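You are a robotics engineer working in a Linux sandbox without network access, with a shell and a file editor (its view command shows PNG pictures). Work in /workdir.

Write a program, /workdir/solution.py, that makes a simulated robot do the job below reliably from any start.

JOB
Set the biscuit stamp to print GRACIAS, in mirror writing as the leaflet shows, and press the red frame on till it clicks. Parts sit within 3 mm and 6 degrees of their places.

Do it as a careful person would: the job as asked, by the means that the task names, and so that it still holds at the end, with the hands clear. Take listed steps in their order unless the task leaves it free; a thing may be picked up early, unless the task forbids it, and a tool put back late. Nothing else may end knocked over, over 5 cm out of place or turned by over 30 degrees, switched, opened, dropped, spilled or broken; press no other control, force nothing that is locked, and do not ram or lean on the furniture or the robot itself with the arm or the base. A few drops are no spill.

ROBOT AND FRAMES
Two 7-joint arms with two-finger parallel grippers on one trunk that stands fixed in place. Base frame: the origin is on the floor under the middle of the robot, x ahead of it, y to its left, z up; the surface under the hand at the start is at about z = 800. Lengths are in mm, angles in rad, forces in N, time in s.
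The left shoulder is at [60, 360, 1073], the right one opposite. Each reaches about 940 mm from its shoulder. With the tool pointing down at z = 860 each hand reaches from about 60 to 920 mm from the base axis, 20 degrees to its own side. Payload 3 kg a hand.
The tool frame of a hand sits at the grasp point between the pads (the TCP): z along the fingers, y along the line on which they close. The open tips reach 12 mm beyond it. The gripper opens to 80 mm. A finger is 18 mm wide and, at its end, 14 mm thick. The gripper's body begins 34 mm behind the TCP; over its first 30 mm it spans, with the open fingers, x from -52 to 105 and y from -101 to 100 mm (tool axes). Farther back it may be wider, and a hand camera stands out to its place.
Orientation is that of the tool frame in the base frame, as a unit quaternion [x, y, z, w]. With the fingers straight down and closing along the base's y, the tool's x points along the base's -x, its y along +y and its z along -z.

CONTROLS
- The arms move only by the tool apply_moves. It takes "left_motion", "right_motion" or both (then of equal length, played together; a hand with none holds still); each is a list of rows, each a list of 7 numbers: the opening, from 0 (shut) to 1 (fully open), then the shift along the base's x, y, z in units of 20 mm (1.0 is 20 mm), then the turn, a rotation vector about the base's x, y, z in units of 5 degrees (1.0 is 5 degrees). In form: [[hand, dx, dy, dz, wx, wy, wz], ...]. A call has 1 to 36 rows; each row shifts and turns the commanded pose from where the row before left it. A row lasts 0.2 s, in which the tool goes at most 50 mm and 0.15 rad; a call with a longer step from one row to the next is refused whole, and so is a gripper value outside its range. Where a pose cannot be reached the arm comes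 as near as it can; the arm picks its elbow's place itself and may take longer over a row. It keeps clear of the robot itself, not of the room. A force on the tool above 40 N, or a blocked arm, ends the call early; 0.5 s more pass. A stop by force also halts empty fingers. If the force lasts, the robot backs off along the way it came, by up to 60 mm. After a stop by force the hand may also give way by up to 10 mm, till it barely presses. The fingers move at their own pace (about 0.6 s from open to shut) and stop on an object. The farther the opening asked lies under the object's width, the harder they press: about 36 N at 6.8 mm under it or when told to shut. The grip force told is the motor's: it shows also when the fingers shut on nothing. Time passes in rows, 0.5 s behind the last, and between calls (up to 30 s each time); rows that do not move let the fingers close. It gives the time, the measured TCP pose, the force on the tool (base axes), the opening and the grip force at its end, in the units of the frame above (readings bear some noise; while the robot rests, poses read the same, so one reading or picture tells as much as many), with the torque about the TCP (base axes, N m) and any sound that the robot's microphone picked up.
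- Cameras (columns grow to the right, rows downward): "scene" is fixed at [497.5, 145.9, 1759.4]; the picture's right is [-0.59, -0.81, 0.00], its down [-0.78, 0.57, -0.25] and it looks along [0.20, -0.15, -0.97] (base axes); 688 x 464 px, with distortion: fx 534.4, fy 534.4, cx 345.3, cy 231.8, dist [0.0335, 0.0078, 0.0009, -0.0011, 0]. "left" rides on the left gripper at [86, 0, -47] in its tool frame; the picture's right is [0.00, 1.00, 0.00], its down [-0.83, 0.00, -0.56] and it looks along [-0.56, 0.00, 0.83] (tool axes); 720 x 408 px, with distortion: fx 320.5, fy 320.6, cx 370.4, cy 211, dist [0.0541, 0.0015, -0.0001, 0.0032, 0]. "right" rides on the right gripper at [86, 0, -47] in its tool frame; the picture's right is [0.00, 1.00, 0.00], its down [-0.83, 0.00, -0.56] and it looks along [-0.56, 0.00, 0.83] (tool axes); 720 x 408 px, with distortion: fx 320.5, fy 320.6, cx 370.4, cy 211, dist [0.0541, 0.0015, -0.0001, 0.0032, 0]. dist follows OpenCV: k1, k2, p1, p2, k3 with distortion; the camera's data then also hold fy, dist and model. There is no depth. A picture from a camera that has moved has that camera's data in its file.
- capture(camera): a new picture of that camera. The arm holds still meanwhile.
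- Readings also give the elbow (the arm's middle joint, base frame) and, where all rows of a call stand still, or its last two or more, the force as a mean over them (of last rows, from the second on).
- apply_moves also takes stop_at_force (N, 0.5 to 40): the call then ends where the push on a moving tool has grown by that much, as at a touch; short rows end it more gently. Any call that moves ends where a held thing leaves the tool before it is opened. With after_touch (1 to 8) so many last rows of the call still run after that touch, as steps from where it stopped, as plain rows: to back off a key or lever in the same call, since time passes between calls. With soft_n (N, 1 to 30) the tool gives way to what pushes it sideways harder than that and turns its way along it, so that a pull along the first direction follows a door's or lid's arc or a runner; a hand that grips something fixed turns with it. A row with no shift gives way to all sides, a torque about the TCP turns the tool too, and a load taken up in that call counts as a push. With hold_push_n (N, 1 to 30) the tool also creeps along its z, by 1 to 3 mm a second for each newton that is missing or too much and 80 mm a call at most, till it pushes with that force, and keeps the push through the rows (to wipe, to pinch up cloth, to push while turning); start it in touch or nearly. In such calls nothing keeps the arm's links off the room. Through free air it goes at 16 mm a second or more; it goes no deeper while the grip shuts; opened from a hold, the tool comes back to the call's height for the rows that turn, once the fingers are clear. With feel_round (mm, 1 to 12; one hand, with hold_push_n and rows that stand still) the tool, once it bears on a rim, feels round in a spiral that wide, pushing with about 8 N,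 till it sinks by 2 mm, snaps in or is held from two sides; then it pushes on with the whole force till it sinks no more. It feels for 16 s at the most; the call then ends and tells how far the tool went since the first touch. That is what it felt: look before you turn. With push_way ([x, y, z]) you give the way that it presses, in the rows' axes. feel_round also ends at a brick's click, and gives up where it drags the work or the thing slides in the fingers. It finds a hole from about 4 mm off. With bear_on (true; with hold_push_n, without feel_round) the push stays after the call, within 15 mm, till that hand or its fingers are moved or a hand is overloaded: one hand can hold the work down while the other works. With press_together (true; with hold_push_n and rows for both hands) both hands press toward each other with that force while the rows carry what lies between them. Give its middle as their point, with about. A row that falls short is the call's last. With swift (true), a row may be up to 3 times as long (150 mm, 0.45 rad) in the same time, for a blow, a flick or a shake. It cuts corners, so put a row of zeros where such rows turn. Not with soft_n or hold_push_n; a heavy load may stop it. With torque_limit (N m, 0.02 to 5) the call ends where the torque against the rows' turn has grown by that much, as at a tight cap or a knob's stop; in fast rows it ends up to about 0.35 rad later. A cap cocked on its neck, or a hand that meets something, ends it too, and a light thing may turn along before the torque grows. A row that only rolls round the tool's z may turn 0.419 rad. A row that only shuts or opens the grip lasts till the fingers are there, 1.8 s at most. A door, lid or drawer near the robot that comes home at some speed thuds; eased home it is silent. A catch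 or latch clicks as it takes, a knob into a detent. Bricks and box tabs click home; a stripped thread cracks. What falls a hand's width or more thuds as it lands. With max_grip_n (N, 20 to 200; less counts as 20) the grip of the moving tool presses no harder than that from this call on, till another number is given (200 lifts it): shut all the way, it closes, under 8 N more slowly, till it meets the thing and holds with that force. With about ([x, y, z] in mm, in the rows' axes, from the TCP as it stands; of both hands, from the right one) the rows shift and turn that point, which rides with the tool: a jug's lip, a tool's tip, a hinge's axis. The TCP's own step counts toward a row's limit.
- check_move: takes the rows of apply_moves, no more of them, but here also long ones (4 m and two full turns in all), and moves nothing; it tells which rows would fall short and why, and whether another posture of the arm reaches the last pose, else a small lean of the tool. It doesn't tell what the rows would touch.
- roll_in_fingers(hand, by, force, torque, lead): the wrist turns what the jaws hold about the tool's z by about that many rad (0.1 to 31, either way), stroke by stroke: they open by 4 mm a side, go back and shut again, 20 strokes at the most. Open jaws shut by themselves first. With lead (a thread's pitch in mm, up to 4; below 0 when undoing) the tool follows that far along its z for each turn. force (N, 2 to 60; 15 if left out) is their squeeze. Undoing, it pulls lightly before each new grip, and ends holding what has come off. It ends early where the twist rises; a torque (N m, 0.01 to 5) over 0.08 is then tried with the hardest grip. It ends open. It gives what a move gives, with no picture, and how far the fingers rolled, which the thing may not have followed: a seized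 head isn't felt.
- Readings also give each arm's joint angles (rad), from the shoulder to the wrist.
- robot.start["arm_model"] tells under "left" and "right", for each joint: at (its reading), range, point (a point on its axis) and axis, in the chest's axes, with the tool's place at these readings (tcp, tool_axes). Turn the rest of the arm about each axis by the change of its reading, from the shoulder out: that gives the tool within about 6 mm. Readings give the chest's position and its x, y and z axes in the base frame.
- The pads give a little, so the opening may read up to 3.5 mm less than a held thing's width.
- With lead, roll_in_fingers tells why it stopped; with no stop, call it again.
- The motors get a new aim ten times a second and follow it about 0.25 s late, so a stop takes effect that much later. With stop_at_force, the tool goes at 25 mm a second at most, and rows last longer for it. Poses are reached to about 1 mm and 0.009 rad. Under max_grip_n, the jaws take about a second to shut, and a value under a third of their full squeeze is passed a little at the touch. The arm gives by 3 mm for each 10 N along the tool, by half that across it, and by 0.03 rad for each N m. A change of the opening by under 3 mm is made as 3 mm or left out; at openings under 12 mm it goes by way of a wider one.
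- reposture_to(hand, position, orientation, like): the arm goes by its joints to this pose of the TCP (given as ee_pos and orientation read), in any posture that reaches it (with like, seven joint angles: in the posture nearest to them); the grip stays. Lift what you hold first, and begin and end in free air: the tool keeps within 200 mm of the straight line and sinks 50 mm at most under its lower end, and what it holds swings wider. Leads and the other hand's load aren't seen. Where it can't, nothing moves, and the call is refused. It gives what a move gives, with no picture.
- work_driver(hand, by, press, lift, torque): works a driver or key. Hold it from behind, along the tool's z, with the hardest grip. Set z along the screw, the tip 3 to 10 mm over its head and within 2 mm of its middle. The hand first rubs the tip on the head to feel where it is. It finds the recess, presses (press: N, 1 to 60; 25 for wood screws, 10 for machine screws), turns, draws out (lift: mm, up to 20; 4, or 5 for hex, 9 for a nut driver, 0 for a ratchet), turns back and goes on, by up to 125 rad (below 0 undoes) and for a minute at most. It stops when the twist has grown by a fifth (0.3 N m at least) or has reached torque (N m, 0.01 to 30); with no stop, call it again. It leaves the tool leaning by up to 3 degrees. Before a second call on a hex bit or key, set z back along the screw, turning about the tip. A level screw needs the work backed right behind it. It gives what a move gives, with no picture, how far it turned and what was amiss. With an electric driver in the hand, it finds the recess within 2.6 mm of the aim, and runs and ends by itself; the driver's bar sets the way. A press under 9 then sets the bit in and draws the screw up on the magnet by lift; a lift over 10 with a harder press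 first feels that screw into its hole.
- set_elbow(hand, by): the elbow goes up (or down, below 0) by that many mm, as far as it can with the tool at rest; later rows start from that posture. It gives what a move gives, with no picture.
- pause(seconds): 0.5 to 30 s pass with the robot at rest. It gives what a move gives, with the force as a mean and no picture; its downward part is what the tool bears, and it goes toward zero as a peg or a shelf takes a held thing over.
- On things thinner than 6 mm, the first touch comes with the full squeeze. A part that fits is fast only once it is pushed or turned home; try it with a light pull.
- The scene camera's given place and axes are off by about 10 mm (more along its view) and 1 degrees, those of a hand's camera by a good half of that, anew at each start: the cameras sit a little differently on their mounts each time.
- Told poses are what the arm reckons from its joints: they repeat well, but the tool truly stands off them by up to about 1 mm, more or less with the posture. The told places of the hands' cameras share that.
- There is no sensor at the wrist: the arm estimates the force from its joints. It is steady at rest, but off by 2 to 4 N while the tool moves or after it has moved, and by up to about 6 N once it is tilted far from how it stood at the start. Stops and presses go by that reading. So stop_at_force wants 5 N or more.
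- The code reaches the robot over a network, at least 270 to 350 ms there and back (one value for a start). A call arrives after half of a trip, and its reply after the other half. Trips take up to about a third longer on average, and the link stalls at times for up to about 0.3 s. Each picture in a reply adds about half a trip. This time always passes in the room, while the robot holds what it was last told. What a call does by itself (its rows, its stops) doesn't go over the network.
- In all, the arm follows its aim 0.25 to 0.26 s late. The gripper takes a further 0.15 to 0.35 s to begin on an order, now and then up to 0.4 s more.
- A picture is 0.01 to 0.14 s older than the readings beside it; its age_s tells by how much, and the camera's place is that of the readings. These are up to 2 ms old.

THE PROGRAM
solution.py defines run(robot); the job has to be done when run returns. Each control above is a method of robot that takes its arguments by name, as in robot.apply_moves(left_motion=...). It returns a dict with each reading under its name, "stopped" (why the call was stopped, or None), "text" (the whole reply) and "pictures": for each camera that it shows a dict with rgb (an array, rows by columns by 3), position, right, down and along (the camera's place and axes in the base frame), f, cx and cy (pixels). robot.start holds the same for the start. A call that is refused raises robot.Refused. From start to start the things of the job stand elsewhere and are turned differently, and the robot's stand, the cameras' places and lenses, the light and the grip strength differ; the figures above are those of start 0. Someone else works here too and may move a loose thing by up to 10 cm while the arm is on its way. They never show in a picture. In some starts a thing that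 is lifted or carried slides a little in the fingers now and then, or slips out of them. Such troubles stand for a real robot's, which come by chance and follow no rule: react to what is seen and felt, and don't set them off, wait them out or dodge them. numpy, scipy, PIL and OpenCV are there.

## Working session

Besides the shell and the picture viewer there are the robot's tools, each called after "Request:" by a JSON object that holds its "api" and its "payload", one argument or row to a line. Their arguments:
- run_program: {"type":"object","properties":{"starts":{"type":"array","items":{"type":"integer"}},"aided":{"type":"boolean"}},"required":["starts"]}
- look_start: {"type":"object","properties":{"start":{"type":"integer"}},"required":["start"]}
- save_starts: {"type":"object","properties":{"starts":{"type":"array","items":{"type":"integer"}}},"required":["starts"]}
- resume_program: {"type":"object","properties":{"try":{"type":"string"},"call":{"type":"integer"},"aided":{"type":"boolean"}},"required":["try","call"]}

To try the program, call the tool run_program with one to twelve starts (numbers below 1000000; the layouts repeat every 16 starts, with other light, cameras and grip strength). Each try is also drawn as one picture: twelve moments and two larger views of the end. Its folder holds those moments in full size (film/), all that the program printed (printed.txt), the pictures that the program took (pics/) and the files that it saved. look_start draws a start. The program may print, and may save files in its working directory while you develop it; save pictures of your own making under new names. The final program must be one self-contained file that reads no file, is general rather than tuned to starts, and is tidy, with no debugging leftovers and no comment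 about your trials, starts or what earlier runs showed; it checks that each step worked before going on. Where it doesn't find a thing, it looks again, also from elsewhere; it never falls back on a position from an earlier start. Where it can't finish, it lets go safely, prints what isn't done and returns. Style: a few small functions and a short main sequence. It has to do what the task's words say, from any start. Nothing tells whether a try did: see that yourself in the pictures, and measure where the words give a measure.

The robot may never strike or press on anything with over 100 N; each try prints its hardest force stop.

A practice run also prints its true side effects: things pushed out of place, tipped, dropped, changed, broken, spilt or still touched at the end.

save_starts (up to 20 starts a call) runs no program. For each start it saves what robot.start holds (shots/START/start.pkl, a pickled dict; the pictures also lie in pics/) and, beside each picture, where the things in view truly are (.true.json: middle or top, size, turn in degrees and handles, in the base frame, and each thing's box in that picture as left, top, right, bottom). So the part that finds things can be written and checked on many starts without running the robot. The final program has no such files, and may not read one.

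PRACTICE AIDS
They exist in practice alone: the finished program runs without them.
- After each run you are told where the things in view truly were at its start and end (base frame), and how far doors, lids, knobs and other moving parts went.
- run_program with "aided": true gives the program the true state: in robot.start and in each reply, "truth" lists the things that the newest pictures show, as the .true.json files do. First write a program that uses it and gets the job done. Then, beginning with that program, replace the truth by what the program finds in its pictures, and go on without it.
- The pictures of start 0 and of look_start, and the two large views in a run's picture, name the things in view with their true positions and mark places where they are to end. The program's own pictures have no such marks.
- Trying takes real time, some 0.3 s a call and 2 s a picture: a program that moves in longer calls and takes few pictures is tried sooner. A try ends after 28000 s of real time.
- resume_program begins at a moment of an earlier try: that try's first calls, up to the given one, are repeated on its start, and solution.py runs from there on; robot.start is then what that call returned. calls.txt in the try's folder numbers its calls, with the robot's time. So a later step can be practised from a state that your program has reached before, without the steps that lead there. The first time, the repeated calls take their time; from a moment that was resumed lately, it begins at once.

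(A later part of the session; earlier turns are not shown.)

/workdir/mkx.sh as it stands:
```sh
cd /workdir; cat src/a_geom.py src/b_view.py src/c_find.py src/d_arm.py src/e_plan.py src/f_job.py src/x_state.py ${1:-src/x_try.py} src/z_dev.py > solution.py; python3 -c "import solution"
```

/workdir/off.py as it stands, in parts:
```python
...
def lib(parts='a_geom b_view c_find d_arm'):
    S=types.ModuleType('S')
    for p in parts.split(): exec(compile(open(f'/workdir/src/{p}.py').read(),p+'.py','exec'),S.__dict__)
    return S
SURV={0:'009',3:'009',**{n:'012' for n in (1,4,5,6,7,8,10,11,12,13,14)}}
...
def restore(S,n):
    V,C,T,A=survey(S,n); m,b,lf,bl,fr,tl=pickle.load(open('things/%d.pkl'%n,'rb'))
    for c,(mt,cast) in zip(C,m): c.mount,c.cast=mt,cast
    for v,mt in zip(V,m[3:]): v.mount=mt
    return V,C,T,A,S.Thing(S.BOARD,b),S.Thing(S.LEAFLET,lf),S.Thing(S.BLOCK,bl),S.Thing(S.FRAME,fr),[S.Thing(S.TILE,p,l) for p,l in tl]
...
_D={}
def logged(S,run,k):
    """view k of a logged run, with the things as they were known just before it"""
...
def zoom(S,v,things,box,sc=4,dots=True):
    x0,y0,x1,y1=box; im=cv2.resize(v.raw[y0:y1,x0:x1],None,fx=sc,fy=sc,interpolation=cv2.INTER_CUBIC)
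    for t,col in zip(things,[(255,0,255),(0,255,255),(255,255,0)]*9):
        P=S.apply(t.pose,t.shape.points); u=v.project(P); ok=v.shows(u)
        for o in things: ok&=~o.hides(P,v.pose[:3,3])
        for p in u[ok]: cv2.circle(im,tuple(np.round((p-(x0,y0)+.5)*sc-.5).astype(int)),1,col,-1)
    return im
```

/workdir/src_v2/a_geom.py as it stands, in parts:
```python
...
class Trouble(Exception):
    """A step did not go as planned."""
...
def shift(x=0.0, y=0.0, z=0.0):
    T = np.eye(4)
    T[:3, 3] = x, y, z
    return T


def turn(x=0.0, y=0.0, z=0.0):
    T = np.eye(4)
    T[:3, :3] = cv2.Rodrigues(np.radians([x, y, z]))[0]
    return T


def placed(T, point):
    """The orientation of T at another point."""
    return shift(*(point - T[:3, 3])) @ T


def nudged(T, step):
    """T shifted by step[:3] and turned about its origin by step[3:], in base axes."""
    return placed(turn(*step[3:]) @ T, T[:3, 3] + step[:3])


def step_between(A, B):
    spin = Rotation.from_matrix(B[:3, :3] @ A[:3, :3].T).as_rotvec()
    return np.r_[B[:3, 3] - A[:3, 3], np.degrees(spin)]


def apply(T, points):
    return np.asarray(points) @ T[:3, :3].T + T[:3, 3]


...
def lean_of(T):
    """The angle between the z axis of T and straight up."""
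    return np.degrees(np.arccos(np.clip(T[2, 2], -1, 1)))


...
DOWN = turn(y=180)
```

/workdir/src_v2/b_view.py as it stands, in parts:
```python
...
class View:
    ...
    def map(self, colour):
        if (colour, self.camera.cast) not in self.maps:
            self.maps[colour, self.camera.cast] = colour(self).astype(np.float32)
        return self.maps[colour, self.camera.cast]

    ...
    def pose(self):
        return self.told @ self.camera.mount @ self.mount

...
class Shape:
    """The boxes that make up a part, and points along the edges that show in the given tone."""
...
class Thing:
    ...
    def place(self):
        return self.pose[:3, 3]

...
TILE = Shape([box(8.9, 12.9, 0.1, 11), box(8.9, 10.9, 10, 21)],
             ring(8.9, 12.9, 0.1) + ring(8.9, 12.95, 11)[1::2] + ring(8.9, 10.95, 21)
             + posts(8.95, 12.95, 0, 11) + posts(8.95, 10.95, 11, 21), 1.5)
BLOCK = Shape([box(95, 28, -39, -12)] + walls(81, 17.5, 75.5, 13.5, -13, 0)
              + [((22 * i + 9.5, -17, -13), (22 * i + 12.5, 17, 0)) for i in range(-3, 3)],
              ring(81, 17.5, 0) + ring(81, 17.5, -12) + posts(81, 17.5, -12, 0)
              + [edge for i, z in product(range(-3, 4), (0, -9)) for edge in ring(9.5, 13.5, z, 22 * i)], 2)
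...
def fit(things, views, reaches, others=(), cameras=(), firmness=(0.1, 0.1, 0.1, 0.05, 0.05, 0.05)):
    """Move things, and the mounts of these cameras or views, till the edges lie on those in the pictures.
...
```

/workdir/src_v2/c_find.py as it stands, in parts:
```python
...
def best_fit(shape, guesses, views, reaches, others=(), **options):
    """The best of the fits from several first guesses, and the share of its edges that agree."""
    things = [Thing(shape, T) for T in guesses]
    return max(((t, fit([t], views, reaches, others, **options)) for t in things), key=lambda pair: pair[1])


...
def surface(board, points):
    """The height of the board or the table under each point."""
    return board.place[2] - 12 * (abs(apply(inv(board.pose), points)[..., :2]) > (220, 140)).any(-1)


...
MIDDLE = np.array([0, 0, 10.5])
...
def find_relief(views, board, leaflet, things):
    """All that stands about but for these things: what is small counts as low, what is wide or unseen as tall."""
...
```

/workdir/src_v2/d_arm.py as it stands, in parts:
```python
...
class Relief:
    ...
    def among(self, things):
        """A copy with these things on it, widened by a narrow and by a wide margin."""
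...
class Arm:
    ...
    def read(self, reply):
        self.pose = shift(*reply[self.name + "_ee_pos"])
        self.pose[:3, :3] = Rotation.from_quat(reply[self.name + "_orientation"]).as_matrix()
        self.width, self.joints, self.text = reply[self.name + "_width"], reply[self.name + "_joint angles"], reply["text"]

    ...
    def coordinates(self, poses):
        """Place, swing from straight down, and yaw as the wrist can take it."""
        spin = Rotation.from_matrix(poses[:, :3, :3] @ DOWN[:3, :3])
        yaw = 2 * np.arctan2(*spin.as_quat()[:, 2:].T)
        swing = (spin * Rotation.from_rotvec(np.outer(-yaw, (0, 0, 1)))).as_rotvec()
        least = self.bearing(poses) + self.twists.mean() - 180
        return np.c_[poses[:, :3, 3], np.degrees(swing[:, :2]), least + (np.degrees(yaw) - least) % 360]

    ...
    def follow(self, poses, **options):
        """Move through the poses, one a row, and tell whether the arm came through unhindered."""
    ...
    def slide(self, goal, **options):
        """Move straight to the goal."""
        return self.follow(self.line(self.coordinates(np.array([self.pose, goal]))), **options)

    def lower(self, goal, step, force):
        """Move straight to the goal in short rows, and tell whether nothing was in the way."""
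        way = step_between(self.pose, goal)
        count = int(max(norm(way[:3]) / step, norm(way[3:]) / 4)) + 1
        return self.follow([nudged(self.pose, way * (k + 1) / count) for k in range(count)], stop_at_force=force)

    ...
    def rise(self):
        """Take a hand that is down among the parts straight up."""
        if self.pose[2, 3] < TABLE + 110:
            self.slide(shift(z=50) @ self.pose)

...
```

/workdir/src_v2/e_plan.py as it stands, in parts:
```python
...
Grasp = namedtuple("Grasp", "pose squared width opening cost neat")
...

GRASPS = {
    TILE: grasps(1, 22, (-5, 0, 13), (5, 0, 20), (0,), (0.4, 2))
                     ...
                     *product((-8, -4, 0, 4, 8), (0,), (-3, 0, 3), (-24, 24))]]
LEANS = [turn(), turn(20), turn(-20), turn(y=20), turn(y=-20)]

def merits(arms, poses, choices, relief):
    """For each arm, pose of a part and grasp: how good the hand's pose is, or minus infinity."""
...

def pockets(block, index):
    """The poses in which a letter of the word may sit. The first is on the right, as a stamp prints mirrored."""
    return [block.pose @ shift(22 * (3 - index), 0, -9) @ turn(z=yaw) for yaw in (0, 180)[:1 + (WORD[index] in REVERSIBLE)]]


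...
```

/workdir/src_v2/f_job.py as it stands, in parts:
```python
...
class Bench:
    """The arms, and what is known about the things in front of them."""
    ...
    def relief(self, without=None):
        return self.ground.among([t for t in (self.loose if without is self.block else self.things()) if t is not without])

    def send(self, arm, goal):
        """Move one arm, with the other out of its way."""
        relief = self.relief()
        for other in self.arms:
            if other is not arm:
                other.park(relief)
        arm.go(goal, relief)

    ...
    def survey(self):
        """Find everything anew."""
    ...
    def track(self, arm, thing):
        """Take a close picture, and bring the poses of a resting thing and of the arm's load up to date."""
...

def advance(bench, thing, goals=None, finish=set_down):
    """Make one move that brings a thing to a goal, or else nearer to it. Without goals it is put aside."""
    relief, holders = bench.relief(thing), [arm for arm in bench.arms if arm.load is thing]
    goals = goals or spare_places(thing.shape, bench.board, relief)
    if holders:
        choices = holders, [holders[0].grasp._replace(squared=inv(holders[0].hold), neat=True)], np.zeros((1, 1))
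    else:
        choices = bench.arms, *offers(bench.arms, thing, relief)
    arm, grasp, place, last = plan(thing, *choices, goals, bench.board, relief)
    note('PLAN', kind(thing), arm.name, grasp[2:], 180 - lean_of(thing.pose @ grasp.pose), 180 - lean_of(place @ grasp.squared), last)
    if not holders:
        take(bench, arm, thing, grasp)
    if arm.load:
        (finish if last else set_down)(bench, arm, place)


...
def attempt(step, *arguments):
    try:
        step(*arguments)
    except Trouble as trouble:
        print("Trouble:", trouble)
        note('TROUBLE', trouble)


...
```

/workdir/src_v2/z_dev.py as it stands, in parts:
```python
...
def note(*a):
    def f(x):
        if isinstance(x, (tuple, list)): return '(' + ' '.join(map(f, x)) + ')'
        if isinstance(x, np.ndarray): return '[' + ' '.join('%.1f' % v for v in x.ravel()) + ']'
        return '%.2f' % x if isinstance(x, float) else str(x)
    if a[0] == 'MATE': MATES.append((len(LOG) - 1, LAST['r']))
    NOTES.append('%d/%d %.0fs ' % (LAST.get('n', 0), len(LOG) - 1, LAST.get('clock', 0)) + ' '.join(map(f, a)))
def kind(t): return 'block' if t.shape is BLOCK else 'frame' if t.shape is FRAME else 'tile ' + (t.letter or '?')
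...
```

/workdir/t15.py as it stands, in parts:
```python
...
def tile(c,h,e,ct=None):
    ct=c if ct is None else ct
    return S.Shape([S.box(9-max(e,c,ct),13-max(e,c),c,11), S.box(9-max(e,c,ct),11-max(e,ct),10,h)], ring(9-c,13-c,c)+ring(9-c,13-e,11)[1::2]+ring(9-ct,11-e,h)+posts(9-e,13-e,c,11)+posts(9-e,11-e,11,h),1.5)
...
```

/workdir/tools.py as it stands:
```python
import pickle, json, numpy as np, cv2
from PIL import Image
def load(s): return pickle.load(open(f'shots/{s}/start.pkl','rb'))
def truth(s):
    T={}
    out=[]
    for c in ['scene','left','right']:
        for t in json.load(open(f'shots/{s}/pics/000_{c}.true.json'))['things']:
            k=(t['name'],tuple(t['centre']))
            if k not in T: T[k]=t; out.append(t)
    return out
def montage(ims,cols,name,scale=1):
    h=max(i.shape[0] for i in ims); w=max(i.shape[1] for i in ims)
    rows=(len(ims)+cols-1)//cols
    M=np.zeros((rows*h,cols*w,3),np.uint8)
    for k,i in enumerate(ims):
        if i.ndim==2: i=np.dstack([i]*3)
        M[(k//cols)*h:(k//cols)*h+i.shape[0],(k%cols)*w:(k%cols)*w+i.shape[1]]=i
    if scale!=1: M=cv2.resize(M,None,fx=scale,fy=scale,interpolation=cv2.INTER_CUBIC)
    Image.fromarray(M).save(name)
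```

```bash
cd /workdir && export OMP_NUM_THREADS=1 OPENBLAS_NUM_THREADS=1 && python3 - <<'E'
s=open('src/e_plan.py').read()
s=s.replace('''LEANS = [turn(),''','''TOUCHES = [touch(turn(z=yaw) @ DOWN @ turn(roll, pitch), *finger)
           for yaw, roll, pitch, finger in product(range(0, 360, 15), (-12, 0, 12), range(-45, 46, 15), ((0, 0), (80, -1), (80, 1)))]
LEANS = [turn(),''')
s=s.replace('''GRASPS = {''','''def touch(T, opening, side):
    """The hand turned like T, with the lowest edge of a finger tip on the origin."""
    tip = np.array([0, side * (opening / 2 + 7), 12]) - np.sign(T[2, :3].round(2)) * (9, 7 if side else 14, 0)
    return Grasp(placed(T, -apply(T, tip)), None, 0, opening, abs(side) / 2 + 4 * abs(T[2, 1]), False)


GRASPS = {''')
s=s.replace('''def pockets(block''','''def top_of(tile):
    return shift(*apply(tile.pose, MIDDLE)[:2], apply(tile.pose, TILE.corners)[:, 2].max())


def plan_drag(tile, arms, board, relief):
    """Arm, touch and way with which a finger tip can draw a tile out of a tight place."""
    middle, best = apply(tile.pose, MIDDLE), (-np.inf,)
    for angle in range(0, 360, 15):
        way = 60 * (board.pose @ turn(z=angle))[:3, 0]
        steps = np.array([shift(*share * way) for share in np.linspace(0, 1, 7)])
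        room = relief.room(steps @ tile.pose, TILE.points, relief.narrow)
        if room.min() > min(room[0], 0) - 3 and surface(board, middle + way) == surface(board, middle):
            merit = merits(arms, steps[::3] @ top_of(tile), TOUCHES, relief).min(1)
            after = merits(arms, [steps[-1] @ tile.pose], GRASPS[TILE], relief).max()
            arm, choice = np.unravel_index(merit.argmax(), merit.shape)
            total = merit.max() + max(after, -6) - norm(middle + way - board.place) / 30
            best = max(best, (total, arms[arm], TOUCHES[choice], way), key=lambda option: option[0])
    if len(best) == 1:
        raise Trouble("no hand can get at a tile")
    return best[1:]


def pockets(block''')
open('src/e_plan.py','w').write(s)
s=open('src/f_job.py').read()
s=s.replace('''def advance(bench''','''def drag(bench, tile):
    """Press a finger tip on a tile that can't be gripped where it is, and draw it into the open."""
    arm, finger, way = plan_drag(tile, bench.arms, bench.board, bench.relief(tile))
    note('DRAG', kind(tile), arm.name, finger.opening, arm.coordinates(finger.pose[None])[0], way)
    arm.opening = finger.opening
    bench.send(arm, shift(z=45) @ top_of(tile) @ finger.pose)
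    bench.track(arm, tile)
    goal = top_of(tile) @ finger.pose
    arm.slide(shift(z=16) @ goal)
    free = arm.lower(shift(z=-5) @ goal, 1.5, 6)
    note('touch', free, step_between(goal, arm.pose))
    if free or arm.pose[2, 3] > goal[2, 3] + 6:
        raise Trouble("the finger did not come down on the tile")
    arm.follow([shift(*share * way) @ arm.pose for share in np.linspace(0, 1, 21)], hold_push_n=8, push_way=[0, 0, -1])
    note('dragged', step_between(goal, arm.pose), arm.text[:600])
    tile.pose = shift(*way) @ tile.pose
    arm.slide(shift(z=45) @ arm.pose)
    bench.track(arm, tile)


def advance(bench''')
open('src/f_job.py','w').write(s)
E
cat > t20.py <<'E'
from off import *
import sys
from multiprocessing import Pool
S=lib('a_geom b_view c_find d_arm e_plan f_job'); S.note=lambda *a:None; cv2.setNumThreads(0)
def one(n):
    V,C,T,A,b,lf,bl,fr,tiles=restore(S,n); arms=list(A.values()); out=[]
    R=S.find_relief(V,b,lf,[bl,fr]+tiles)
    for t in tiles:
        if t.letter in ('U','P','E'): continue
        rel=R.among([x for x in [bl,fr]+tiles if x is not t])
        m=S.merits(arms,[t.pose],S.GRASPS[S.TILE],rel).max()
        if m<-3:
            ma=S.merits(arms,[t.pose],S.ASKEW,rel).max(); t0=time.time()
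            try: arm,f,way=S.plan_drag(t,arms,b,rel); d='%s %s %s way %s'%(arm.name,f.opening,arm.coordinates(f.pose[None])[0].round(),(way@b.pose[:3,:3]).round())
            except S.Trouble as e: d=e
            out.append('%d %s at %s lean %.0f neat %.1f askew %.1f drag %s %.1fs'%(n,t.letter,S.apply(np.linalg.inv(b.pose),t.place).round(),S.lean_of(t.pose),m,ma,d,time.time()-t0))
    return '\n'.join(out)
for r in Pool(2).map(one,sorted(SURV)):
    if r: print(r)
E
python3 t20.py
```

```text
0 C at [-130.  107.    0.] lean 1 neat -inf askew -1.4 drag left 80 [ -41.   24.   12.    0.   -0. -300.] way [60.  0.  0.] 2.0s
0 A at [277.  -9. -12.] lean 2 neat -inf askew -1.3 drag right 0 [-5. -1. 14. -4. 14. 15.] way [ -0. -60.   0.] 1.5s
3 A at [-203.   73.    0.] lean 1 neat -inf askew -inf drag left 80 [ -46.   10.   15.   43.  -12. -105.] way [ 42. -42.   0.] 2.6s
3 None at [-102.  152.   -4.] lean 89 neat -inf askew -6.4 drag right 0 [  2.  -0.  15.  -0. -30. 180.] way [60. -0.  0.] 0.5s
4 A at [-189.   99.   -1.] lean 1 neat -inf askew -6.5 drag left 80 [-42. -22.  15.  26.  15. -60.] way [ 16. -58.   0.] 0.9s
4 R at [-133.  104.   -1.] lean 1 neat -inf askew -1.5 drag left 0 [   4.    4.   14.   11.  -11. -135.] way [58. 16.  0.] 0.8s
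4 I at [227. 120.  -5.] lean 34 neat -inf askew -1.7 drag right 0 [  0.  -0.  12.   0.   0. 135.] way [ 52. -30.   0.] 1.6s
6 A at [-211.   95.    0.] lean 0 neat -inf askew -inf drag right 80 [ 49. -12.  25. -32.  -4.  75.] way [ 52. -30.  -0.] 2.1s
7 C at [-193.  120.   -0.] lean 1 neat -inf askew -3.5 drag right 80 [ 48.  14.  25. -26. -19. 105.] way [ 30. -52.   0.] 1.7s
7 None at [127. 142.  -4.] lean 90 neat -inf askew -3.3 drag right 80 [ 24. -41.  12.  -0.   0. 210.] way [-60.   0.  -0.] 0.5s
11 C at [-158.  139.   -0.] lean 0 neat -inf askew -4.8 drag left 80 [  -6.   47.   14.    0.   15. -180.] way [ 42. -42.   0.] 2.2s
11 None at [244.   1.   1.] lean 90 neat -inf askew -3.9 drag no hand can get at a tile 0.0s
12 A at [-208.  128.   -0.] lean 1 neat -inf askew -inf drag right 80 [ 50.   1.  25. -30. -12.  90.] way [ 30. -52.  -0.] 1.6s
13 None at [-167.  143.   -4.] lean 89 neat -inf askew -inf drag left 80 [  -6.   47.   14.    0.   15. -180.] way [60.  0.  0.] 0.2s
13 None at [-268.  240.    2.] lean 92 neat -inf askew -inf drag no hand can get at a tile 4.4s
14 R at [-114.  132.   -0.] lean 1 neat -3.3 askew -3.3 drag left 80 [ -45.  -14.   15.  -29.   -8. -255.] way [ 30. -52.   0.] 1.9s
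```

```bash
cd /workdir && cat > src/x_try.py <<'E'


def run(robot):
    bench = Bench(robot)
    bench.survey()
    for tile in bench.tiles():
        if tile.letter not in ("U", "P", "E") and not np.isfinite(merits(bench.arms, [tile.pose], GRASPS[TILE], bench.relief(tile)).max()):
            attempt(drag, bench, tile)
            for arm in bench.arms: arm.rise()
E
cat > mkx.sh <<'E'
cd /workdir; cat src/a_geom.py src/b_view.py src/c_find.py src/d_arm.py src/e_plan.py src/f_job.py ${1:-src/x_try.py} src/z_dev.py > solution.py; python3 -c "import solution"
E
sh mkx.sh
```

```text
(no output)
```

Request:
{"api": "run_program", "payload": {
  "starts": [3,4,6,12,13],
  "aided": true
}}

```text
start 3: the program ran to its end; ended at 147 s after 44 calls; force stops 0; side effects: none; picture: runs/022_start3/film.png
truly, at the start (base frame, mm): stamp block middle [720.0, -70.0, 831.0], turned -90.0 degrees; letter g tile middle [597.0, -128.0, 824.0], turned -117.0 degrees; letter r tile middle [823.0, 33.0, 809.0], turned -25.0 degrees; letter a tile middle [689.0, -233.0, 824.0], turned 71.0 degrees; letter c tile middle [532.0, 110.0, 824.0], turned -32.0 degrees; letter i tile middle [579.0, -320.0, 812.0], turned 88.0 degrees; letter a tile middle [733.0, 133.0, 824.0], turned 103.0 degrees; letter s tile middle [748.0, -281.0, 824.0], turned -73.0 degrees; stamp frame middle [499.0, -145.0, 816.0], turned 88.0 degrees; letter p tile middle [640.0, -260.0, 824.0], turned 92.0 degrees; dough ball middle [697.0, -355.0, 820.0]; wooden biscuit press middle [565.0, 405.0, 843.0], turned 90.0 degrees; dough ball middle [703.0, -433.0, 820.0]; letter u tile middle [635.0, 120.0, 824.0], turned -87.0 degrees; white thread middle [614.0, -458.0, 801.0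]; small green board middle [660.0, -70.0, 806.0], turned -90.0 degrees
truly, at the end (base frame, mm): stamp block middle [720.0, -70.0, 831.0], turned -90.0 degrees; letter g tile middle [597.0, -128.0, 824.0], turned -117.0 degrees; letter r tile middle [823.0, -25.0, 809.0], turned 3.0 degrees; letter a tile middle [689.0, -233.0, 824.0], turned 71.0 degrees; letter c tile middle [532.0, 110.0, 824.0], turned -32.0 degrees; letter a tile middle [683.0, 103.0, 824.0], turned 103.0 degrees; letter s tile middle [748.0, -281.0, 824.0], turned -73.0 degrees; stamp frame middle [499.0, -145.0, 816.0], turned 88.0 degrees; stamp leaflet middle [937.0, -54.0, 933.0], turned -90.0 degrees; letter e tile middle [720.0, 65.0, 824.0], turned -91.0 degrees; small green board middle [660.0, -70.0, 806.0], turned -90.0 degrees; letter u tile middle [635.0, 120.0, 824.0], turned -87.0 degrees; wooden biscuit press middle [565.0, 405.0, 843.0], turned 90.0 degrees; dough block middle [876.0, -359.0, 811.0]; dough block middle [971.0, -342.0, 811.0]; weighing scale middle [838.0, 350.0, 858.0], turned 90.0 degrees

start 4: the program ran to its end; ended at 168 s after 53 calls; force stops 0; side effects: none; picture: runs/022_start4/film.png
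truly, at the start (base frame, mm): stamp block middle [720.0, -20.0, 831.0], turned -90.0 degrees; letter g tile middle [728.0, -238.0, 824.0], turned -176.0 degrees; letter r tile middle [763.0, 113.0, 824.0], turned 95.0 degrees; letter a tile middle [576.0, -122.0, 824.0], turned -36.0 degrees; letter c tile middle [656.0, 58.0, 824.0], turned 60.0 degrees; letter i tile middle [779.0, -253.0, 818.0], turned 27.0 degrees; letter a tile middle [758.0, 168.0, 824.0], turned 13.0 degrees; letter s tile middle [602.0, -309.0, 812.0], turned 27.0 degrees; stamp frame middle [563.0, -30.0, 822.0], turned 29.0 degrees; wooden biscuit press middle [565.0, 455.0, 843.0], turned 90.0 degrees; letter u tile middle [635.0, 170.0, 824.0], turned -87.0 degrees; letter p tile middle [640.0, -210.0, 824.0], turned 92.0 degrees; dough ball middle [697.0, -305.0, 820.0]; letter e tile middle [720.0, 115.0, 824.0], turned -91.0 degrees; white thread middle [614.0, -408.0, 801.0]; small green board middle [660.0, -20.0, 806.0], turned -90.0 degrees
truly, at the end (base frame, mm): stamp block middle [720.0, -20.0, 831.0], turned -90.0 degrees; letter g tile middle [728.0, -238.0, 824.0], turned -176.0 degrees; letter r tile middle [779.0, 56.0, 824.0], turned 95.0 degrees; letter a tile middle [576.0, -122.0, 824.0], turned -36.0 degrees; letter c tile middle [656.0, 58.0, 824.0], turned 60.0 degrees; letter i tile middle [773.0, -260.0, 809.0], turned 40.0 degrees; letter a tile middle [745.0, 167.0, 821.0], turned 20.0 degrees; letter s tile middle [602.0, -309.0, 812.0], turned 27.0 degrees; stamp frame middle [563.0, -30.0, 822.0], turned 29.0 degrees; dough ball middle [697.0, -305.0, 820.0]; dough ball middle [703.0, -382.0, 820.0]; dough ball middle [772.0, -393.0, 817.0]; dough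 block middle [876.0, -308.0, 811.0]; letter p tile middle [640.0, -210.0, 824.0], turned 92.0 degrees; dough ball middle [728.0, -465.0, 819.0]; white thread middle [614.0, -408.0, 801.0]
Trouble: a part is not where it was
Trouble: a part is not where it was

start 6: the program ran to its end; ended at 118 s after 35 calls; force stops 0; side effects: none; picture: runs/022_start6/film.png
truly, at the start (base frame, mm): stamp block middle [530.0, 70.0, 831.0], turned 90.0 degrees; letter g tile middle [495.0, 254.0, 824.0], turned -1.0 degrees; letter r tile middle [475.0, -13.0, 824.0], turned 153.0 degrees; letter a tile middle [627.0, 326.0, 812.0], turned -113.0 degrees; letter c tile middle [723.0, -91.0, 824.0], turned -53.0 degrees; letter i tile middle [676.0, 337.0, 812.0], turned -5.0 degrees; letter a tile middle [495.0, -141.0, 824.0], turned 77.0 degrees; letter s tile middle [476.0, 320.0, 809.0], turned -146.0 degrees; stamp frame middle [758.0, 197.0, 810.0], turned 87.0 degrees; dough ball middle [553.0, 355.0, 820.0]; letter p tile middle [610.0, 260.0, 824.0], turned -88.0 degrees; dough block middle [375.0, 359.0, 811.0]; dough ball middle [547.0, 433.0, 820.0]; dough ball middle [478.0, 443.0, 817.0]; stamp leaflet middle [325.0, 60.0, 933.0], turned 90.0 degrees; letter u tile middle [615.0, -120.0, 824.0], turned 93.0 degrees
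truly, at the end (base frame, mm): stamp block middle [530.0, 70.0, 831.0], turned 90.0 degrees; letter g tile middle [495.0, 254.0, 824.0], turned -1.0 degrees; letter r tile middle [475.0, -13.0, 824.0], turned 153.0 degrees; letter a tile middle [627.0, 326.0, 812.0], turned -113.0 degrees; letter c tile middle [723.0, -91.0, 824.0], turned -53.0 degrees; letter i tile middle [676.0, 337.0, 812.0], turned -5.0 degrees; letter a tile middle [524.0, -90.0, 824.0], turned 79.0 degrees; letter s tile middle [476.0, 320.0, 809.0], turned -146.0 degrees; stamp frame middle [758.0, 197.0, 810.0], turned 87.0 degrees; letter u tile middle [615.0, -120.0, 824.0], turned 93.0 degrees; letter e tile middle [530.0, -65.0, 824.0], turned 89.0 degrees; small green board middle [590.0, 70.0, 806.0], turned 90.0 degrees; stamp leaflet middle [325.0, 60.0, 933.0], turned 90.0 degrees; weighing scale middle [412.0, -350.0, 858.0], turned -90.0 degrees; dough ball middle [547.0, 433.0, 820.0]; dough ball middle [566.0, 565.0, 818.0]

start 12: the program ran to its end; ended at 121 s after 38 calls; force stops 0; side effects: none; picture: runs/022_start12/film.png
truly, at the start (base frame, mm): stamp block middle [526.0, 62.0, 831.0], turned 76.0 degrees; letter g tile middle [653.0, 355.0, 812.0], turned 10.0 degrees; letter r tile middle [714.0, 50.0, 824.0], turned 9.0 degrees; letter a tile middle [491.0, 217.0, 824.0], turned -42.0 degrees; letter c tile middle [667.0, -121.0, 824.0], turned 126.0 degrees; letter i tile middle [653.0, 196.0, 824.0], turned -180.0 degrees; letter a tile middle [462.0, -138.0, 824.0], turned 119.0 degrees; letter s tile middle [649.0, 314.0, 812.0], turned 70.0 degrees; stamp frame middle [761.0, 142.0, 819.0], turned 31.0 degrees; letter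 p tile middle [610.0, 260.0, 824.0], turned -88.0 degrees; dough ball middle [553.0, 355.0, 820.0]; weighing scale middle [412.0, -350.0, 858.0], turned -90.0 degrees; letter e tile middle [530.0, -65.0, 824.0], turned 89.0 degrees; small green board middle [590.0, 70.0, 806.0], turned 90.0 degrees; letter u tile middle [615.0, -120.0, 824.0], turned 93.0 degrees; dough ball middle [547.0, 433.0, 820.0]
truly, at the end (base frame, mm): stamp block middle [526.0, 62.0, 831.0], turned 76.0 degrees; letter g tile middle [653.0, 355.0, 812.0], turned 10.0 degrees; letter r tile middle [714.0, 50.0, 824.0], turned 9.0 degrees; letter a tile middle [491.0, 217.0, 824.0], turned -42.0 degrees; letter c tile middle [667.0, -121.0, 824.0], turned 126.0 degrees; letter i tile middle [653.0, 196.0, 824.0], turned -180.0 degrees; letter a tile middle [513.0, -109.0, 824.0], turned 111.0 degrees; letter s tile middle [649.0, 314.0, 812.0], turned 70.0 degrees; stamp frame middle [761.0, 142.0, 819.0], turned 31.0 degrees; letter u tile middle [615.0, -120.0, 824.0], turned 93.0 degrees; letter e tile middle [530.0, -65.0, 824.0], turned 89.0 degrees; small green board middle [590.0, 70.0, 806.0], turned 90.0 degrees; stamp leaflet middle [325.0, 60.0, 933.0], turned 90.0 degrees; weighing scale middle [412.0, -350.0, 858.0], turned -90.0 degrees; dough ball middle [547.0, 433.0, 820.0]; dough ball middle [566.0, 565.0, 818.0]

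start 13: the program ran to its end; ended at 121 s after 36 calls; force stops 0; side effects: none; picture: runs/022_start13/film.png
truly, at the start (base frame, mm): stamp block middle [813.0, 38.0, 819.0], turned -90.0 degrees; letter g tile middle [603.0, 177.0, 824.0], turned -23.0 degrees; letter r tile middle [733.0, -158.0, 824.0], turned 163.0 degrees; letter a tile middle [658.0, 96.0, 824.0], turned 62.0 degrees; letter c tile middle [776.0, -154.0, 824.0], turned -55.0 degrees; letter i tile middle [648.0, 261.0, 812.0], turned 28.0 degrees; letter a tile middle [485.0, -146.0, 809.0], turned 105.0 degrees; letter s tile middle [544.0, 197.0, 824.0], turned 60.0 degrees; stamp frame middle [807.0, 252.0, 810.0], turned -93.0 degrees; weighing scale middle [462.0, -400.0, 858.0], turned -90.0 degrees; stamp leaflet middle [375.0, 10.0, 933.0], turned 90.0 degrees; letter u tile middle [665.0, -170.0, 824.0], turned 92.0 degrees; dough block middle [425.0, 309.0, 811.0]; dough ball middle [603.0, 305.0, 820.0]; letter e tile middle [580.0, -115.0, 824.0], turned 89.0 degrees; wooden biscuit press middle [735.0, -455.0, 843.0], turned -90.0 degrees
truly, at the end (base frame, mm): stamp block middle [813.0, 38.0, 819.0], turned -90.0 degrees; letter g tile middle [603.0, 177.0, 824.0], turned -23.0 degrees; letter r tile middle [733.0, -158.0, 824.0], turned 163.0 degrees; letter a tile middle [658.0, 96.0, 824.0], turned 62.0 degrees; letter c tile middle [776.0, -154.0, 824.0], turned -55.0 degrees; letter i tile middle [648.0, 261.0, 812.0], turned 28.0 degrees; letter a tile middle [485.0, -88.0, 809.0], turned -2.0 degrees; letter s tile middle [544.0, 197.0, 824.0], turned 60.0 degrees; stamp frame middle [807.0, 252.0, 810.0], turned -93.0 degrees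; stamp leaflet middle [375.0, 10.0, 933.0], turned 90.0 degrees; letter e tile middle [580.0, -115.0, 824.0], turned 89.0 degrees; small green board middle [640.0, 20.0, 806.0], turned 90.0 degrees; letter u tile middle [665.0, -170.0, 824.0], turned 92.0 degrees; letter p tile middle [660.0, 210.0, 824.0], turned -88.0 degrees; weighing scale middle [462.0, -400.0, 858.0], turned -90.0 degrees; wooden biscuit press middle [735.0, -455.0, 843.0], turned -90.0 degrees
```

```bash
cd /workdir; for n in 3 4 6 12 13; do echo == $n; grep -E 'DRAG|touch|dragged|track|TROUBLE|!' runs/022_start$n/notes.txt | cut -c1-170; done; grep -A12 dragged runs/022_start6/notes.txt | cut -c1-200
```

```text
== 3
27/10 74s DRAG tile A left 0 [-0.5 -2.0 14.8 43.5 -11.6 -105.0] [-51.9 -30.0 -0.0]
29/11 108s track tile A 0.57 [0.9 -1.6 0.0 0.0 -0.0 1.9] 1.00
31/11 114s touch False [-0.3 -0.3 2.9 0.0 -0.0 -0.0]
32/11 119s dragged [-50.4 -29.9 2.7 -0.0 -0.4 -0.0] clock: 119.0
34/12 120s track tile A 0.50 [4.4 -4.0 0.0 0.0 -0.0 19.9] 1.02
35/12 122s DRAG tile ? right 0 [1.8 -0.0 14.9 -0.0 -30.0 180.0] [0.1 -60.0 0.0]
38/13 133s track tile ? 0.74 [0.3 0.1 0.0 0.0 0.0 1.1] 89.91
40/13 138s touch False [0.1 -0.1 1.0 -0.0 -0.2 -0.4]
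41/13 143s dragged [-0.0 -57.5 1.2 0.2 -0.4 0.1] clock: 143.2
43/14 145s track tile ? 0.78 [-0.0 2.2 0.1 0.0 -0.0 -0.4] 89.86
== 4
28/10 76s DRAG tile R left 0 [4.0 4.0 13.9 10.6 -10.6 -135.0] [15.6 -57.9 0.2]
30/11 110s track tile R 0.79 [0.3 -0.6 -0.0 -0.1 0.1 0.2] 0.47
32/11 116s touch False [0.3 0.0 2.5 0.2 0.0 -0.0]
33/11 121s dragged [17.1 -57.3 2.4 0.1 -0.3 0.1] clock: 120.8
35/12 122s track tile R 0.81 [1.1 0.8 -0.0 -0.1 0.1 -0.8] 0.42
36/12 125s DRAG tile A left 80 [-41.6 -21.9 14.9 26.0 15.0 -60.0] [-57.9 -15.6 -0.2]
38/13 130s track tile A 0.73 [0.6 -0.3 -0.0 -0.1 0.0 0.2] 1.53
40/13 135s touch False [-0.2 -0.3 2.2 -0.3 -0.4 -0.2]
41/13 140s dragged [-57.0 -16.6 -21.1 -0.3 -0.1 -0.1] clock: 140.3
43/14 142s track tile A 0.04 [-4.3 -5.6 -0.0 0.0 -0.0 -0.7] 1.53
43/14 142s TROUBLE a part is not where it was
44/14 144s DRAG tile I right 0 [0.0 -0.0 12.0 0.0 0.0 135.0] [-29.9 -52.0 -0.0]
47/15 153s track tile I 0.78 [-1.2 0.5 -0.1 -0.0 -0.1 -0.6] 33.62
49/15 159s touch False [0.8 -0.3 -0.7 0.1 -0.0 -0.0]
50/15 164s dragged [-28.7 -52.2 -31.2 0.1 -0.0 -0.0] clock: 163.8
52/16 165s track tile I 0.14 [-2.1 3.6 -0.0 -0.0 -0.0 -30.9] 33.62
52/16 165s TROUBLE a part is not where it was
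== 6
27/10 70s DRAG tile A right 80 [49.8 -6.9 24.7 -46.6 0.1 75.0] [30.1 51.9 -0.1]
29/11 104s track tile A 0.74 [0.1 -0.4 -0.0 0.1 -0.0 -1.1] 0.67
31/11 109s touch False [0.4 0.0 2.6 0.1 0.2 -0.3]
32/11 115s dragged [30.0 51.8 1.3 0.1 0.7 -0.1] clock: 114.6
34/12 116s track tile A 0.76 [-0.8 -0.8 -0.0 0.1 -0.1 2.6] 0.57
== 12
29/10 73s DRAG tile A right 80 [50.0 1.0 25.3 -30.0 -12.0 90.0] [52.0 30.0 0.0]
32/11 107s track tile A 0.79 [0.3 0.6 -0.0 0.1 0.0 0.5] 0.61
34/11 112s touch False [0.6 1.0 1.6 -0.1 0.0 -0.0]
35/11 118s dragged [51.5 30.3 0.0 -0.1 0.8 0.0] clock: 117.5
37/12 119s track tile A 0.79 [-1.3 -0.3 0.1 0.1 -0.0 -7.1] 0.52
== 13
27/10 74s DRAG tile A left 80 [-5.6 47.0 13.9 0.0 15.0 -180.0] [0.1 60.0 0.0]
30/11 106s track tile A 0.72 [-0.8 -0.3 0.0 0.1 0.1 -0.3] 89.62
32/11 112s touch False [0.5 -0.8 0.7 0.2 -0.2 0.1]
33/11 117s dragged [0.7 57.4 -0.1 -0.8 -0.5 -0.0] clock: 117.3
35/12 119s track tile A 0.72 [0.1 -2.1 0.0 0.1 0.1 0.0] 89.53
32/11 115s dragged [30.0 51.8 1.3 0.1 0.7 -0.1] clock: 114.6
left_ee_pos: [619.6, 479.8, 1130.3]
left_orientation: [0.707, 0.707, 0.001, -0.001]
left_force: [-0.3, 1.3, 0.7]
left_moment: [-0.07, 0.1, -0.07]
left_width: 79.9
left_grip_force: 0.1
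left_joint angles: [-0.016, 0.038, -0.199, 1.868, 0.007, 1.236, -1.787]
left_elbow: [153.2, 378.1, 1386.1]
right_ee_pos: [574.6, -96.5, 858.0]
right_orientation: [-0.561, 0.728, -0.309, -0.245]
right_force: [-3.2, -2.6, 8.4]
right_moment: [-0.06, -0.11, 0.01]
```

```bash
cd /workdir && export OMP_NUM_THREADS=1 OPENBLAS_NUM_THREADS=1 && cat > t21.py <<'E'
from off import *
import sys, copy
from multiprocessing import Pool
S=lib('a_geom b_view c_find d_arm e_plan f_job'); S.note=lambda *a:None; cv2.setNumThreads(0)
def block_views(runs):
    out=[]
    for run in runs:
        for l in open(f'runs/{run}/notes.txt'):
            if ' track block' in l: out.append((run,int(l.split()[0].split('/')[1])))
    return out
def true_block(v,bl):
    for t in v.truth:
        if t['name']=='stamp block':
            T=bl.pose.copy(); yaw=np.degrees(np.arctan2(T[1,0],T[0,0])); d=(t['turn']-yaw+90)%180-90 if 'turn' in t else 0
            return S.nudged(T,np.r_[np.array(t['centre'][:2])-T[:2,3],0,0,0,d*(abs(d)>1)])
def setup(run,k):
    v,arm,things,fx=logged(S,run,k); bl=[t for t in things if t.shape is S.BLOCK][0]
    st=pickle.load(open(f'runs/{run}/log.pkl','rb'))['log'][k]['st'] if 0 else __import__('off')._D[run]['log'][k]['st']
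    letters={i:things[j] for i,j in st['letters'].items()}
    return v,arm,things,bl,letters
if __name__=='__main__':
    v,arm,things,bl,letters=setup('021_start15',40); print([t for t in v.truth if 'block' in t['name']])
E
python3 t21.py; awk -F/ '$1>=165 && $1<=245' runs/021_start10/notes.txt | grep -E 'track|MATE' | cut -c1-130 | head -30
```

```text
[{'name': 'stamp block', 'centre': [713.0, -26.0, 831.0], 'size': [190.0, 56.0, 39.0], 'yaw': -91.0, 'tilt': 0, 'foot_top_z': [812.0, 851.0]}]
165/36 352s track tile A 0.61 [-2.8 1.2 0.0 -0.0 -0.0 -2.4] 0.05
168/37 358s track tile A 0.66 [-0.7 0.2 0.0 0.1 -0.0 -1.5] 0.05
174/38 371s track block 0.74 [-0.2 0.2 -0.2 -0.0 0.1 0.1] 0.59
178/38 379s MATE 0 [0.0 0.0] [-1.1 -0.1 6.0 -0.0 0.0 -0.2]
180/39 380s track block 0.72 [2.7 0.0 0.2 -0.0 -0.1 -0.0] 0.46
184/39 387s MATE 1 [-2.6 0.2] [-2.5 -0.1 7.6 -0.0 -0.1 -0.3]
186/40 388s track block 0.71 [2.1 -0.2 0.2 0.0 -0.1 -0.0] 0.40
190/40 396s MATE 2 [-1.6 -0.5] [-2.2 -0.6 7.3 -0.0 -0.2 -0.0]
192/41 397s track block 0.63 [2.5 0.4 0.1 0.0 0.0 -0.0] 0.44
196/41 404s MATE 3 [-1.0 0.5] [-1.3 1.1 7.6 -0.2 -0.1 -0.3]
198/42 406s track block 0.68 [-2.4 0.2 -0.0 -0.0 0.0 0.1] 0.47
202/42 413s MATE 4 [-2.5 -0.2] [-2.5 -0.2 7.9 -0.2 0.2 -0.0]
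204/43 414s track block 0.60 [0.1 -0.7 0.1 0.0 -0.0 -0.1] 0.43
208/43 422s MATE 5 [-0.3 -0.4] [-0.9 -1.0 7.5 -0.0 0.1 0.2]
210/44 423s track block 0.65 [3.1 0.3 -0.0 -0.0 0.0 0.0] 0.44
214/44 430s MATE 6 [-1.6 0.8] [-2.0 0.6 7.6 0.0 0.0 -0.0]
216/45 432s track block 0.66 [-3.3 -0.1 -0.1 -0.0 0.0 -0.0] 0.46
220/45 439s MATE 7 [-1.9 -0.9] [-2.5 -1.4 7.7 0.2 0.0 -0.1]
222/46 440s track block 0.65 [2.7 -0.0 -0.1 -0.0 0.0 -0.0] 0.51
226/46 448s MATE 8 [0.2 0.3] [-0.6 0.8 7.1 0.1 -0.3 0.1]
228/47 449s track block 0.71 [-1.6 0.3 -0.1 -0.0 0.1 0.0] 0.65
232/47 457s MATE 9 [-3.0 0.3] [-2.8 0.5 7.7 -0.0 -0.2 -0.2]
234/48 458s track block 0.63 [0.1 -0.4 0.0 -0.0 -0.1 -0.0] 0.54
238/48 466s MATE 10 [-0.8 -1.1] [-0.4 -1.0 7.4 -0.2 0.0 0.0]
240/49 467s track block 0.65 [0.1 0.5 0.1 -0.0 -0.1 -0.0] 0.44
244/49 474s MATE 11 [-0.9 1.1] [-1.0 0.8 7.0 0.2 -0.2 -0.3]
```

```bash
cd /workdir && export OMP_NUM_THREADS=1 OPENBLAS_NUM_THREADS=1 && cat > t22.py <<'E'
from t21 import *
from itertools import product
ring,posts,box,walls=S.ring,S.posts,S.box,S.walls
def shape(idx,tiles,wood,floor=True,gap=2,cap=None):
    boxes=[tuple(map(tuple,b)) for b in S.BLOCK.boxes]
    edges=ring(81,17.5,0)+ring(81,17.5,-12)+posts(81,17.5,-12,0)+[e for i,z in product(range(-3,4),(0,-9)[:1+floor]) if 3-i not in idx or not tiles for e in ring(9.5,13.5,z,22*i)]
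    if wood: edges+=ring(94.5,27.5,-12.5)
    for i in idx:
        x=22*(3-i)
        if tiles: boxes+=[((x-8.9,-12.9,-9),(x+8.9,12.9,2)),((x-8.9,-10.9,0),(x+8.9,10.9,12))]; edges+=ring(8.9,10.95,12,x)
    s=S.Shape(boxes,edges,gap)
    if cap:
        keep=(abs(s.ways[:,0])<.5)|(np.arange(len(s.ways))%cap==0); s.points,s.ways=s.points[keep],s.ways[keep]
    return s
VAR={'now':dict(tiles=0,wood=0),'tiles':dict(tiles=1,wood=0),'tiles3':dict(tiles=1,wood=0,cap=3),'tw3':dict(tiles=1,wood=1,cap=3),'now3':dict(tiles=0,wood=0,cap=3)}
def one(a):
    run,k=a; v,arm,things,bl,letters=setup(run,k); t=[t for t in v.truth if t['name']=='stamp block']
    if not t or t[0]['tilt'] or abs(t[0]['centre'][0]-bl.place[0])+abs(t[0]['centre'][1]-bl.place[1])>12: return None
    T=S.placed(bl.pose,np.r_[t[0]['centre'][:2],bl.place[2]])
    for i,tile in letters.items(): tile.pose=S.pockets(S.Thing(S.BLOCK,T),i)[0]
    rng=np.random.default_rng(k); P=T@S.shift(*rng.uniform(-2,2,2))@S.turn(z=rng.uniform(-.5,.5)); out=[]
    for name,o in VAR.items():
        others=[x for x in things if x is not bl and not (o['tiles'] and x in letters.values())]
        g=[S.nudged(P,np.array([x,y,0,0,0,0])) for x,y in ((0,0),(2,2),(2,-2),(-2,2),(-2,-2))]
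        f,q=S.best_fit(shape(list(letters),**o),g,[v],S.CLOSE,others,firmness=(0.1,0.1,5,6,6,0.05))
        out.append([*(np.linalg.inv(T)@f.pose)[:2,3],q])
    return run,k,len(letters),out
if __name__=='__main__':
    B=block_views(['021_start%d'%n for n in (1,2,7,8,10,11,12,15)])[::2]
    R=[r for r in Pool(2).map(one,B) if r]; pickle.dump(R,open('v/r.pkl','wb'))
    E=np.array([r[3] for r in R]); n=np.array([r[2] for r in R]); print(len(R))
    for j,name in enumerate(VAR):
        print(name,'bad x>1.8:',(abs(E[:,j,0])>1.8).sum(),'by n',[(abs(E[n==i,j,0])>1.8).sum() for i in range(8)],'y bad',(abs(E[:,j,1])>1.8).sum(),'med|x| %.2f'%np.median(abs(E[:,j,0])),'q',np.percentile(E[:,j,2],(1,10,50)))
    print([ (n==i).sum() for i in range(8)])
E
time python3 t22.py
```

```text
99
now bad x>1.8: 16 by n [np.int64(1), np.int64(1), np.int64(0), np.int64(0), np.int64(3), np.int64(5), np.int64(3), np.int64(3)] y bad 2 med|x| 0.56 q [0.51 0.66 0.75]
tiles bad x>1.8: 5 by n [np.int64(1), np.int64(1), np.int64(1), np.int64(0), np.int64(2), np.int64(0), np.int64(0), np.int64(0)] y bad 1 med|x| 0.54 q [0.57 0.67 0.76]
tiles3 bad x>1.8: 5 by n [np.int64(1), np.int64(1), np.int64(1), np.int64(0), np.int64(2), np.int64(0), np.int64(0), np.int64(0)] y bad 2 med|x| 0.57 q [0.55 0.61 0.73]
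tw3 bad x>1.8: 6 by n [np.int64(1), np.int64(1), np.int64(1), np.int64(0), np.int64(2), np.int64(0), np.int64(0), np.int64(1)] y bad 1 med|x| 0.57 q [0.55 0.61 0.73]
now3 bad x>1.8: 20 by n [np.int64(1), np.int64(1), np.int64(0), np.int64(0), np.int64(3), np.int64(8), np.int64(4), np.int64(3)] y bad 2 med|x| 0.61 q [0.46 0.6  0.71]
[np.int64(9), np.int64(9), np.int64(10), np.int64(10), np.int64(13), np.int64(19), np.int64(14), np.int64(15)]
real	0m37.413s
user	1m11.666s
sys	0m0.843s
```

```bash
cd /workdir && python3 - <<'E'
import pickle,numpy as np
np.set_printoptions(precision=1,suppress=True,linewidth=200)
R=pickle.load(open('v/r.pkl','rb'))
for r in R:
    o=np.array(r[3])
    if abs(o[1:4,:2]).max()>1.5: print(r[:3],o[:,0],o[:,1],(o[:,2]*100).round())
E
```

```text
('021_start10', 29, 4) [-5.5 -3.1 -3.1 -3.1 -5.5] [-0.3 -0.3 -0.3 -0.3 -0.3] [71. 62. 58. 55. 64.]
('021_start15', 12, 0) [-1.9 -1.9 -1.8 -1.8 -1.8] [-0.4 -0.4 -0.5 -0.5 -0.5] [80. 80. 77. 77. 77.]
('021_start15', 17, 1) [-1.9 -2.  -1.9 -1.9 -1.9] [-0.5 -0.4 -0.4 -0.4 -0.5] [82. 82. 79. 79. 79.]
('021_start15', 20, 2) [-1.8 -1.9 -1.8 -1.8 -1.8] [-0.3 -0.4 -0.3 -0.3 -0.3] [79. 81. 77. 78. 75.]
('021_start15', 22, 2) [-1.6 -1.6 -1.6 -1.6 -1.5] [-0.5 -0.5 -0.5 -0.5 -0.5] [79. 80. 77. 77. 72.]
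('021_start15', 32, 4) [ 0.3 -1.9 -1.8 -1.8  0.3] [-0.8 -0.8 -0.8 -0.7 -0.8] [71. 75. 70. 71. 64.]
('021_start15', 37, 6) [1.6 0.7 1.7 1.7 0.8] [-0.6 -0.7 -0.7 -0.7 -0.7] [69. 71. 65. 64. 64.]
('021_start15', 40, 6) [-2.1 -1.1 -1.  -0.9 -2.2] [-1.7 -1.5 -1.5 -1.5 -1.7] [75. 75. 68. 68. 66.]
('021_start15', 42, 6) [-1.1 -1.1 -1.1 -1.1 -1. ] [-1.8 -1.7 -1.7 -1.7 -1.8] [81. 76. 72. 73. 74.]
('021_start15', 44, 6) [-1.3 -1.1 -1.  -1.  -2.4] [-1.7 -1.7 -1.7 -1.6 -1.7] [80. 76. 71. 69. 73.]
('021_start15', 46, 6) [-2.6 -1.7 -1.7 -1.7 -2.6] [-1.9 -1.8 -1.8 -1.8 -1.9] [73. 67. 62. 61. 67.]
('021_start15', 48, 6) [-2.  -0.9 -0.9 -0.9 -1.9] [-1.9 -1.9 -1.9 -1.9 -2. ] [78. 70. 64. 65. 70.]
('021_start15', 61, 7) [ 1.1  0.8  0.8 -3.   1.2] [-0.7 -0.7 -0.7 -0.7 -0.7] [50. 47. 45. 46. 44.]
```

```bash
cd /workdir && export OMP_NUM_THREADS=1 OPENBLAS_NUM_THREADS=1 && cat > t23.py <<'E'
from t22 import *
ims=[]
for run,k in (('021_start10',29),('021_start10',41),('021_start15',46),('021_start2',33)):
    v,arm,things,bl,letters=setup(run,k); t=[t for t in v.truth if t['name']=='stamp block']
    T=S.placed(bl.pose,np.r_[t[0]['centre'][:2],bl.place[2]]); print(run,k,t[0]['centre'],bl.place)
    others=[x for x in things if x is not bl and x not in letters.values()]; sh=shape(list(letters),1,0); res=[]
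    for x in np.arange(-6,6.1,1):
        f=S.Thing(sh,T@S.shift(x)); q=S.fit([f],[v],S.CLOSE,others,firmness=(0.1,0.1,5,6,6,0.05)); res.append((q,f)); print('%.1f:%.2f'%((np.linalg.inv(T)@f.pose)[0,3],q),end=' ')
    print()
    ims.append(zoom(S,v,[max(res,key=lambda r:r[0])[1]],(260,0,480,330),3))
cv2.imwrite('v/a.png',np.concatenate(ims[:3],1)[...,::-1])
E
rm -f v/a.png; python3 t23.py
```

```text
021_start10 29 [620.0, -80.0, 831.0] [619.35 -79.73 851.02]
-5.4:0.56 -5.3:0.58 -3.1:0.62 -3.1:0.62 -3.1:0.62 0.3:0.62 0.3:0.62 0.3:0.62 0.3:0.62 4.1:0.59 4.1:0.59 4.2:0.59 4.2:0.59 
021_start10 41 [619.0, -80.0, 831.0] [623.78 -79.68 851.71]
-7.3:0.58 -3.2:0.58 -3.2:0.58 -3.2:0.58 -3.2:0.58 0.9:0.73 0.9:0.73 0.9:0.73 0.9:0.73 4.2:0.55 4.2:0.55 4.4:0.52 5.0:0.57 
021_start15 46 [713.0, -26.0, 831.0] [711.64 -24.53 850.96]
-5.6:0.58 -5.7:0.58 -5.5:0.58 -1.7:0.66 -1.7:0.66 -1.7:0.66 -1.7:0.66 2.6:0.60 2.6:0.60 2.6:0.60 2.6:0.60 5.0:0.54 5.3:0.52 
021_start2 33 [770.0, -121.0, 831.0] [ 770.49 -122.9   849.78]
-5.1:0.64 -5.1:0.64 -4.9:0.63 -4.0:0.64 -0.9:0.75 -0.9:0.76 -0.9:0.76 -0.9:0.76 2.7:0.64 3.1:0.58 3.1:0.58 3.2:0.59 6.4:0.64 
```

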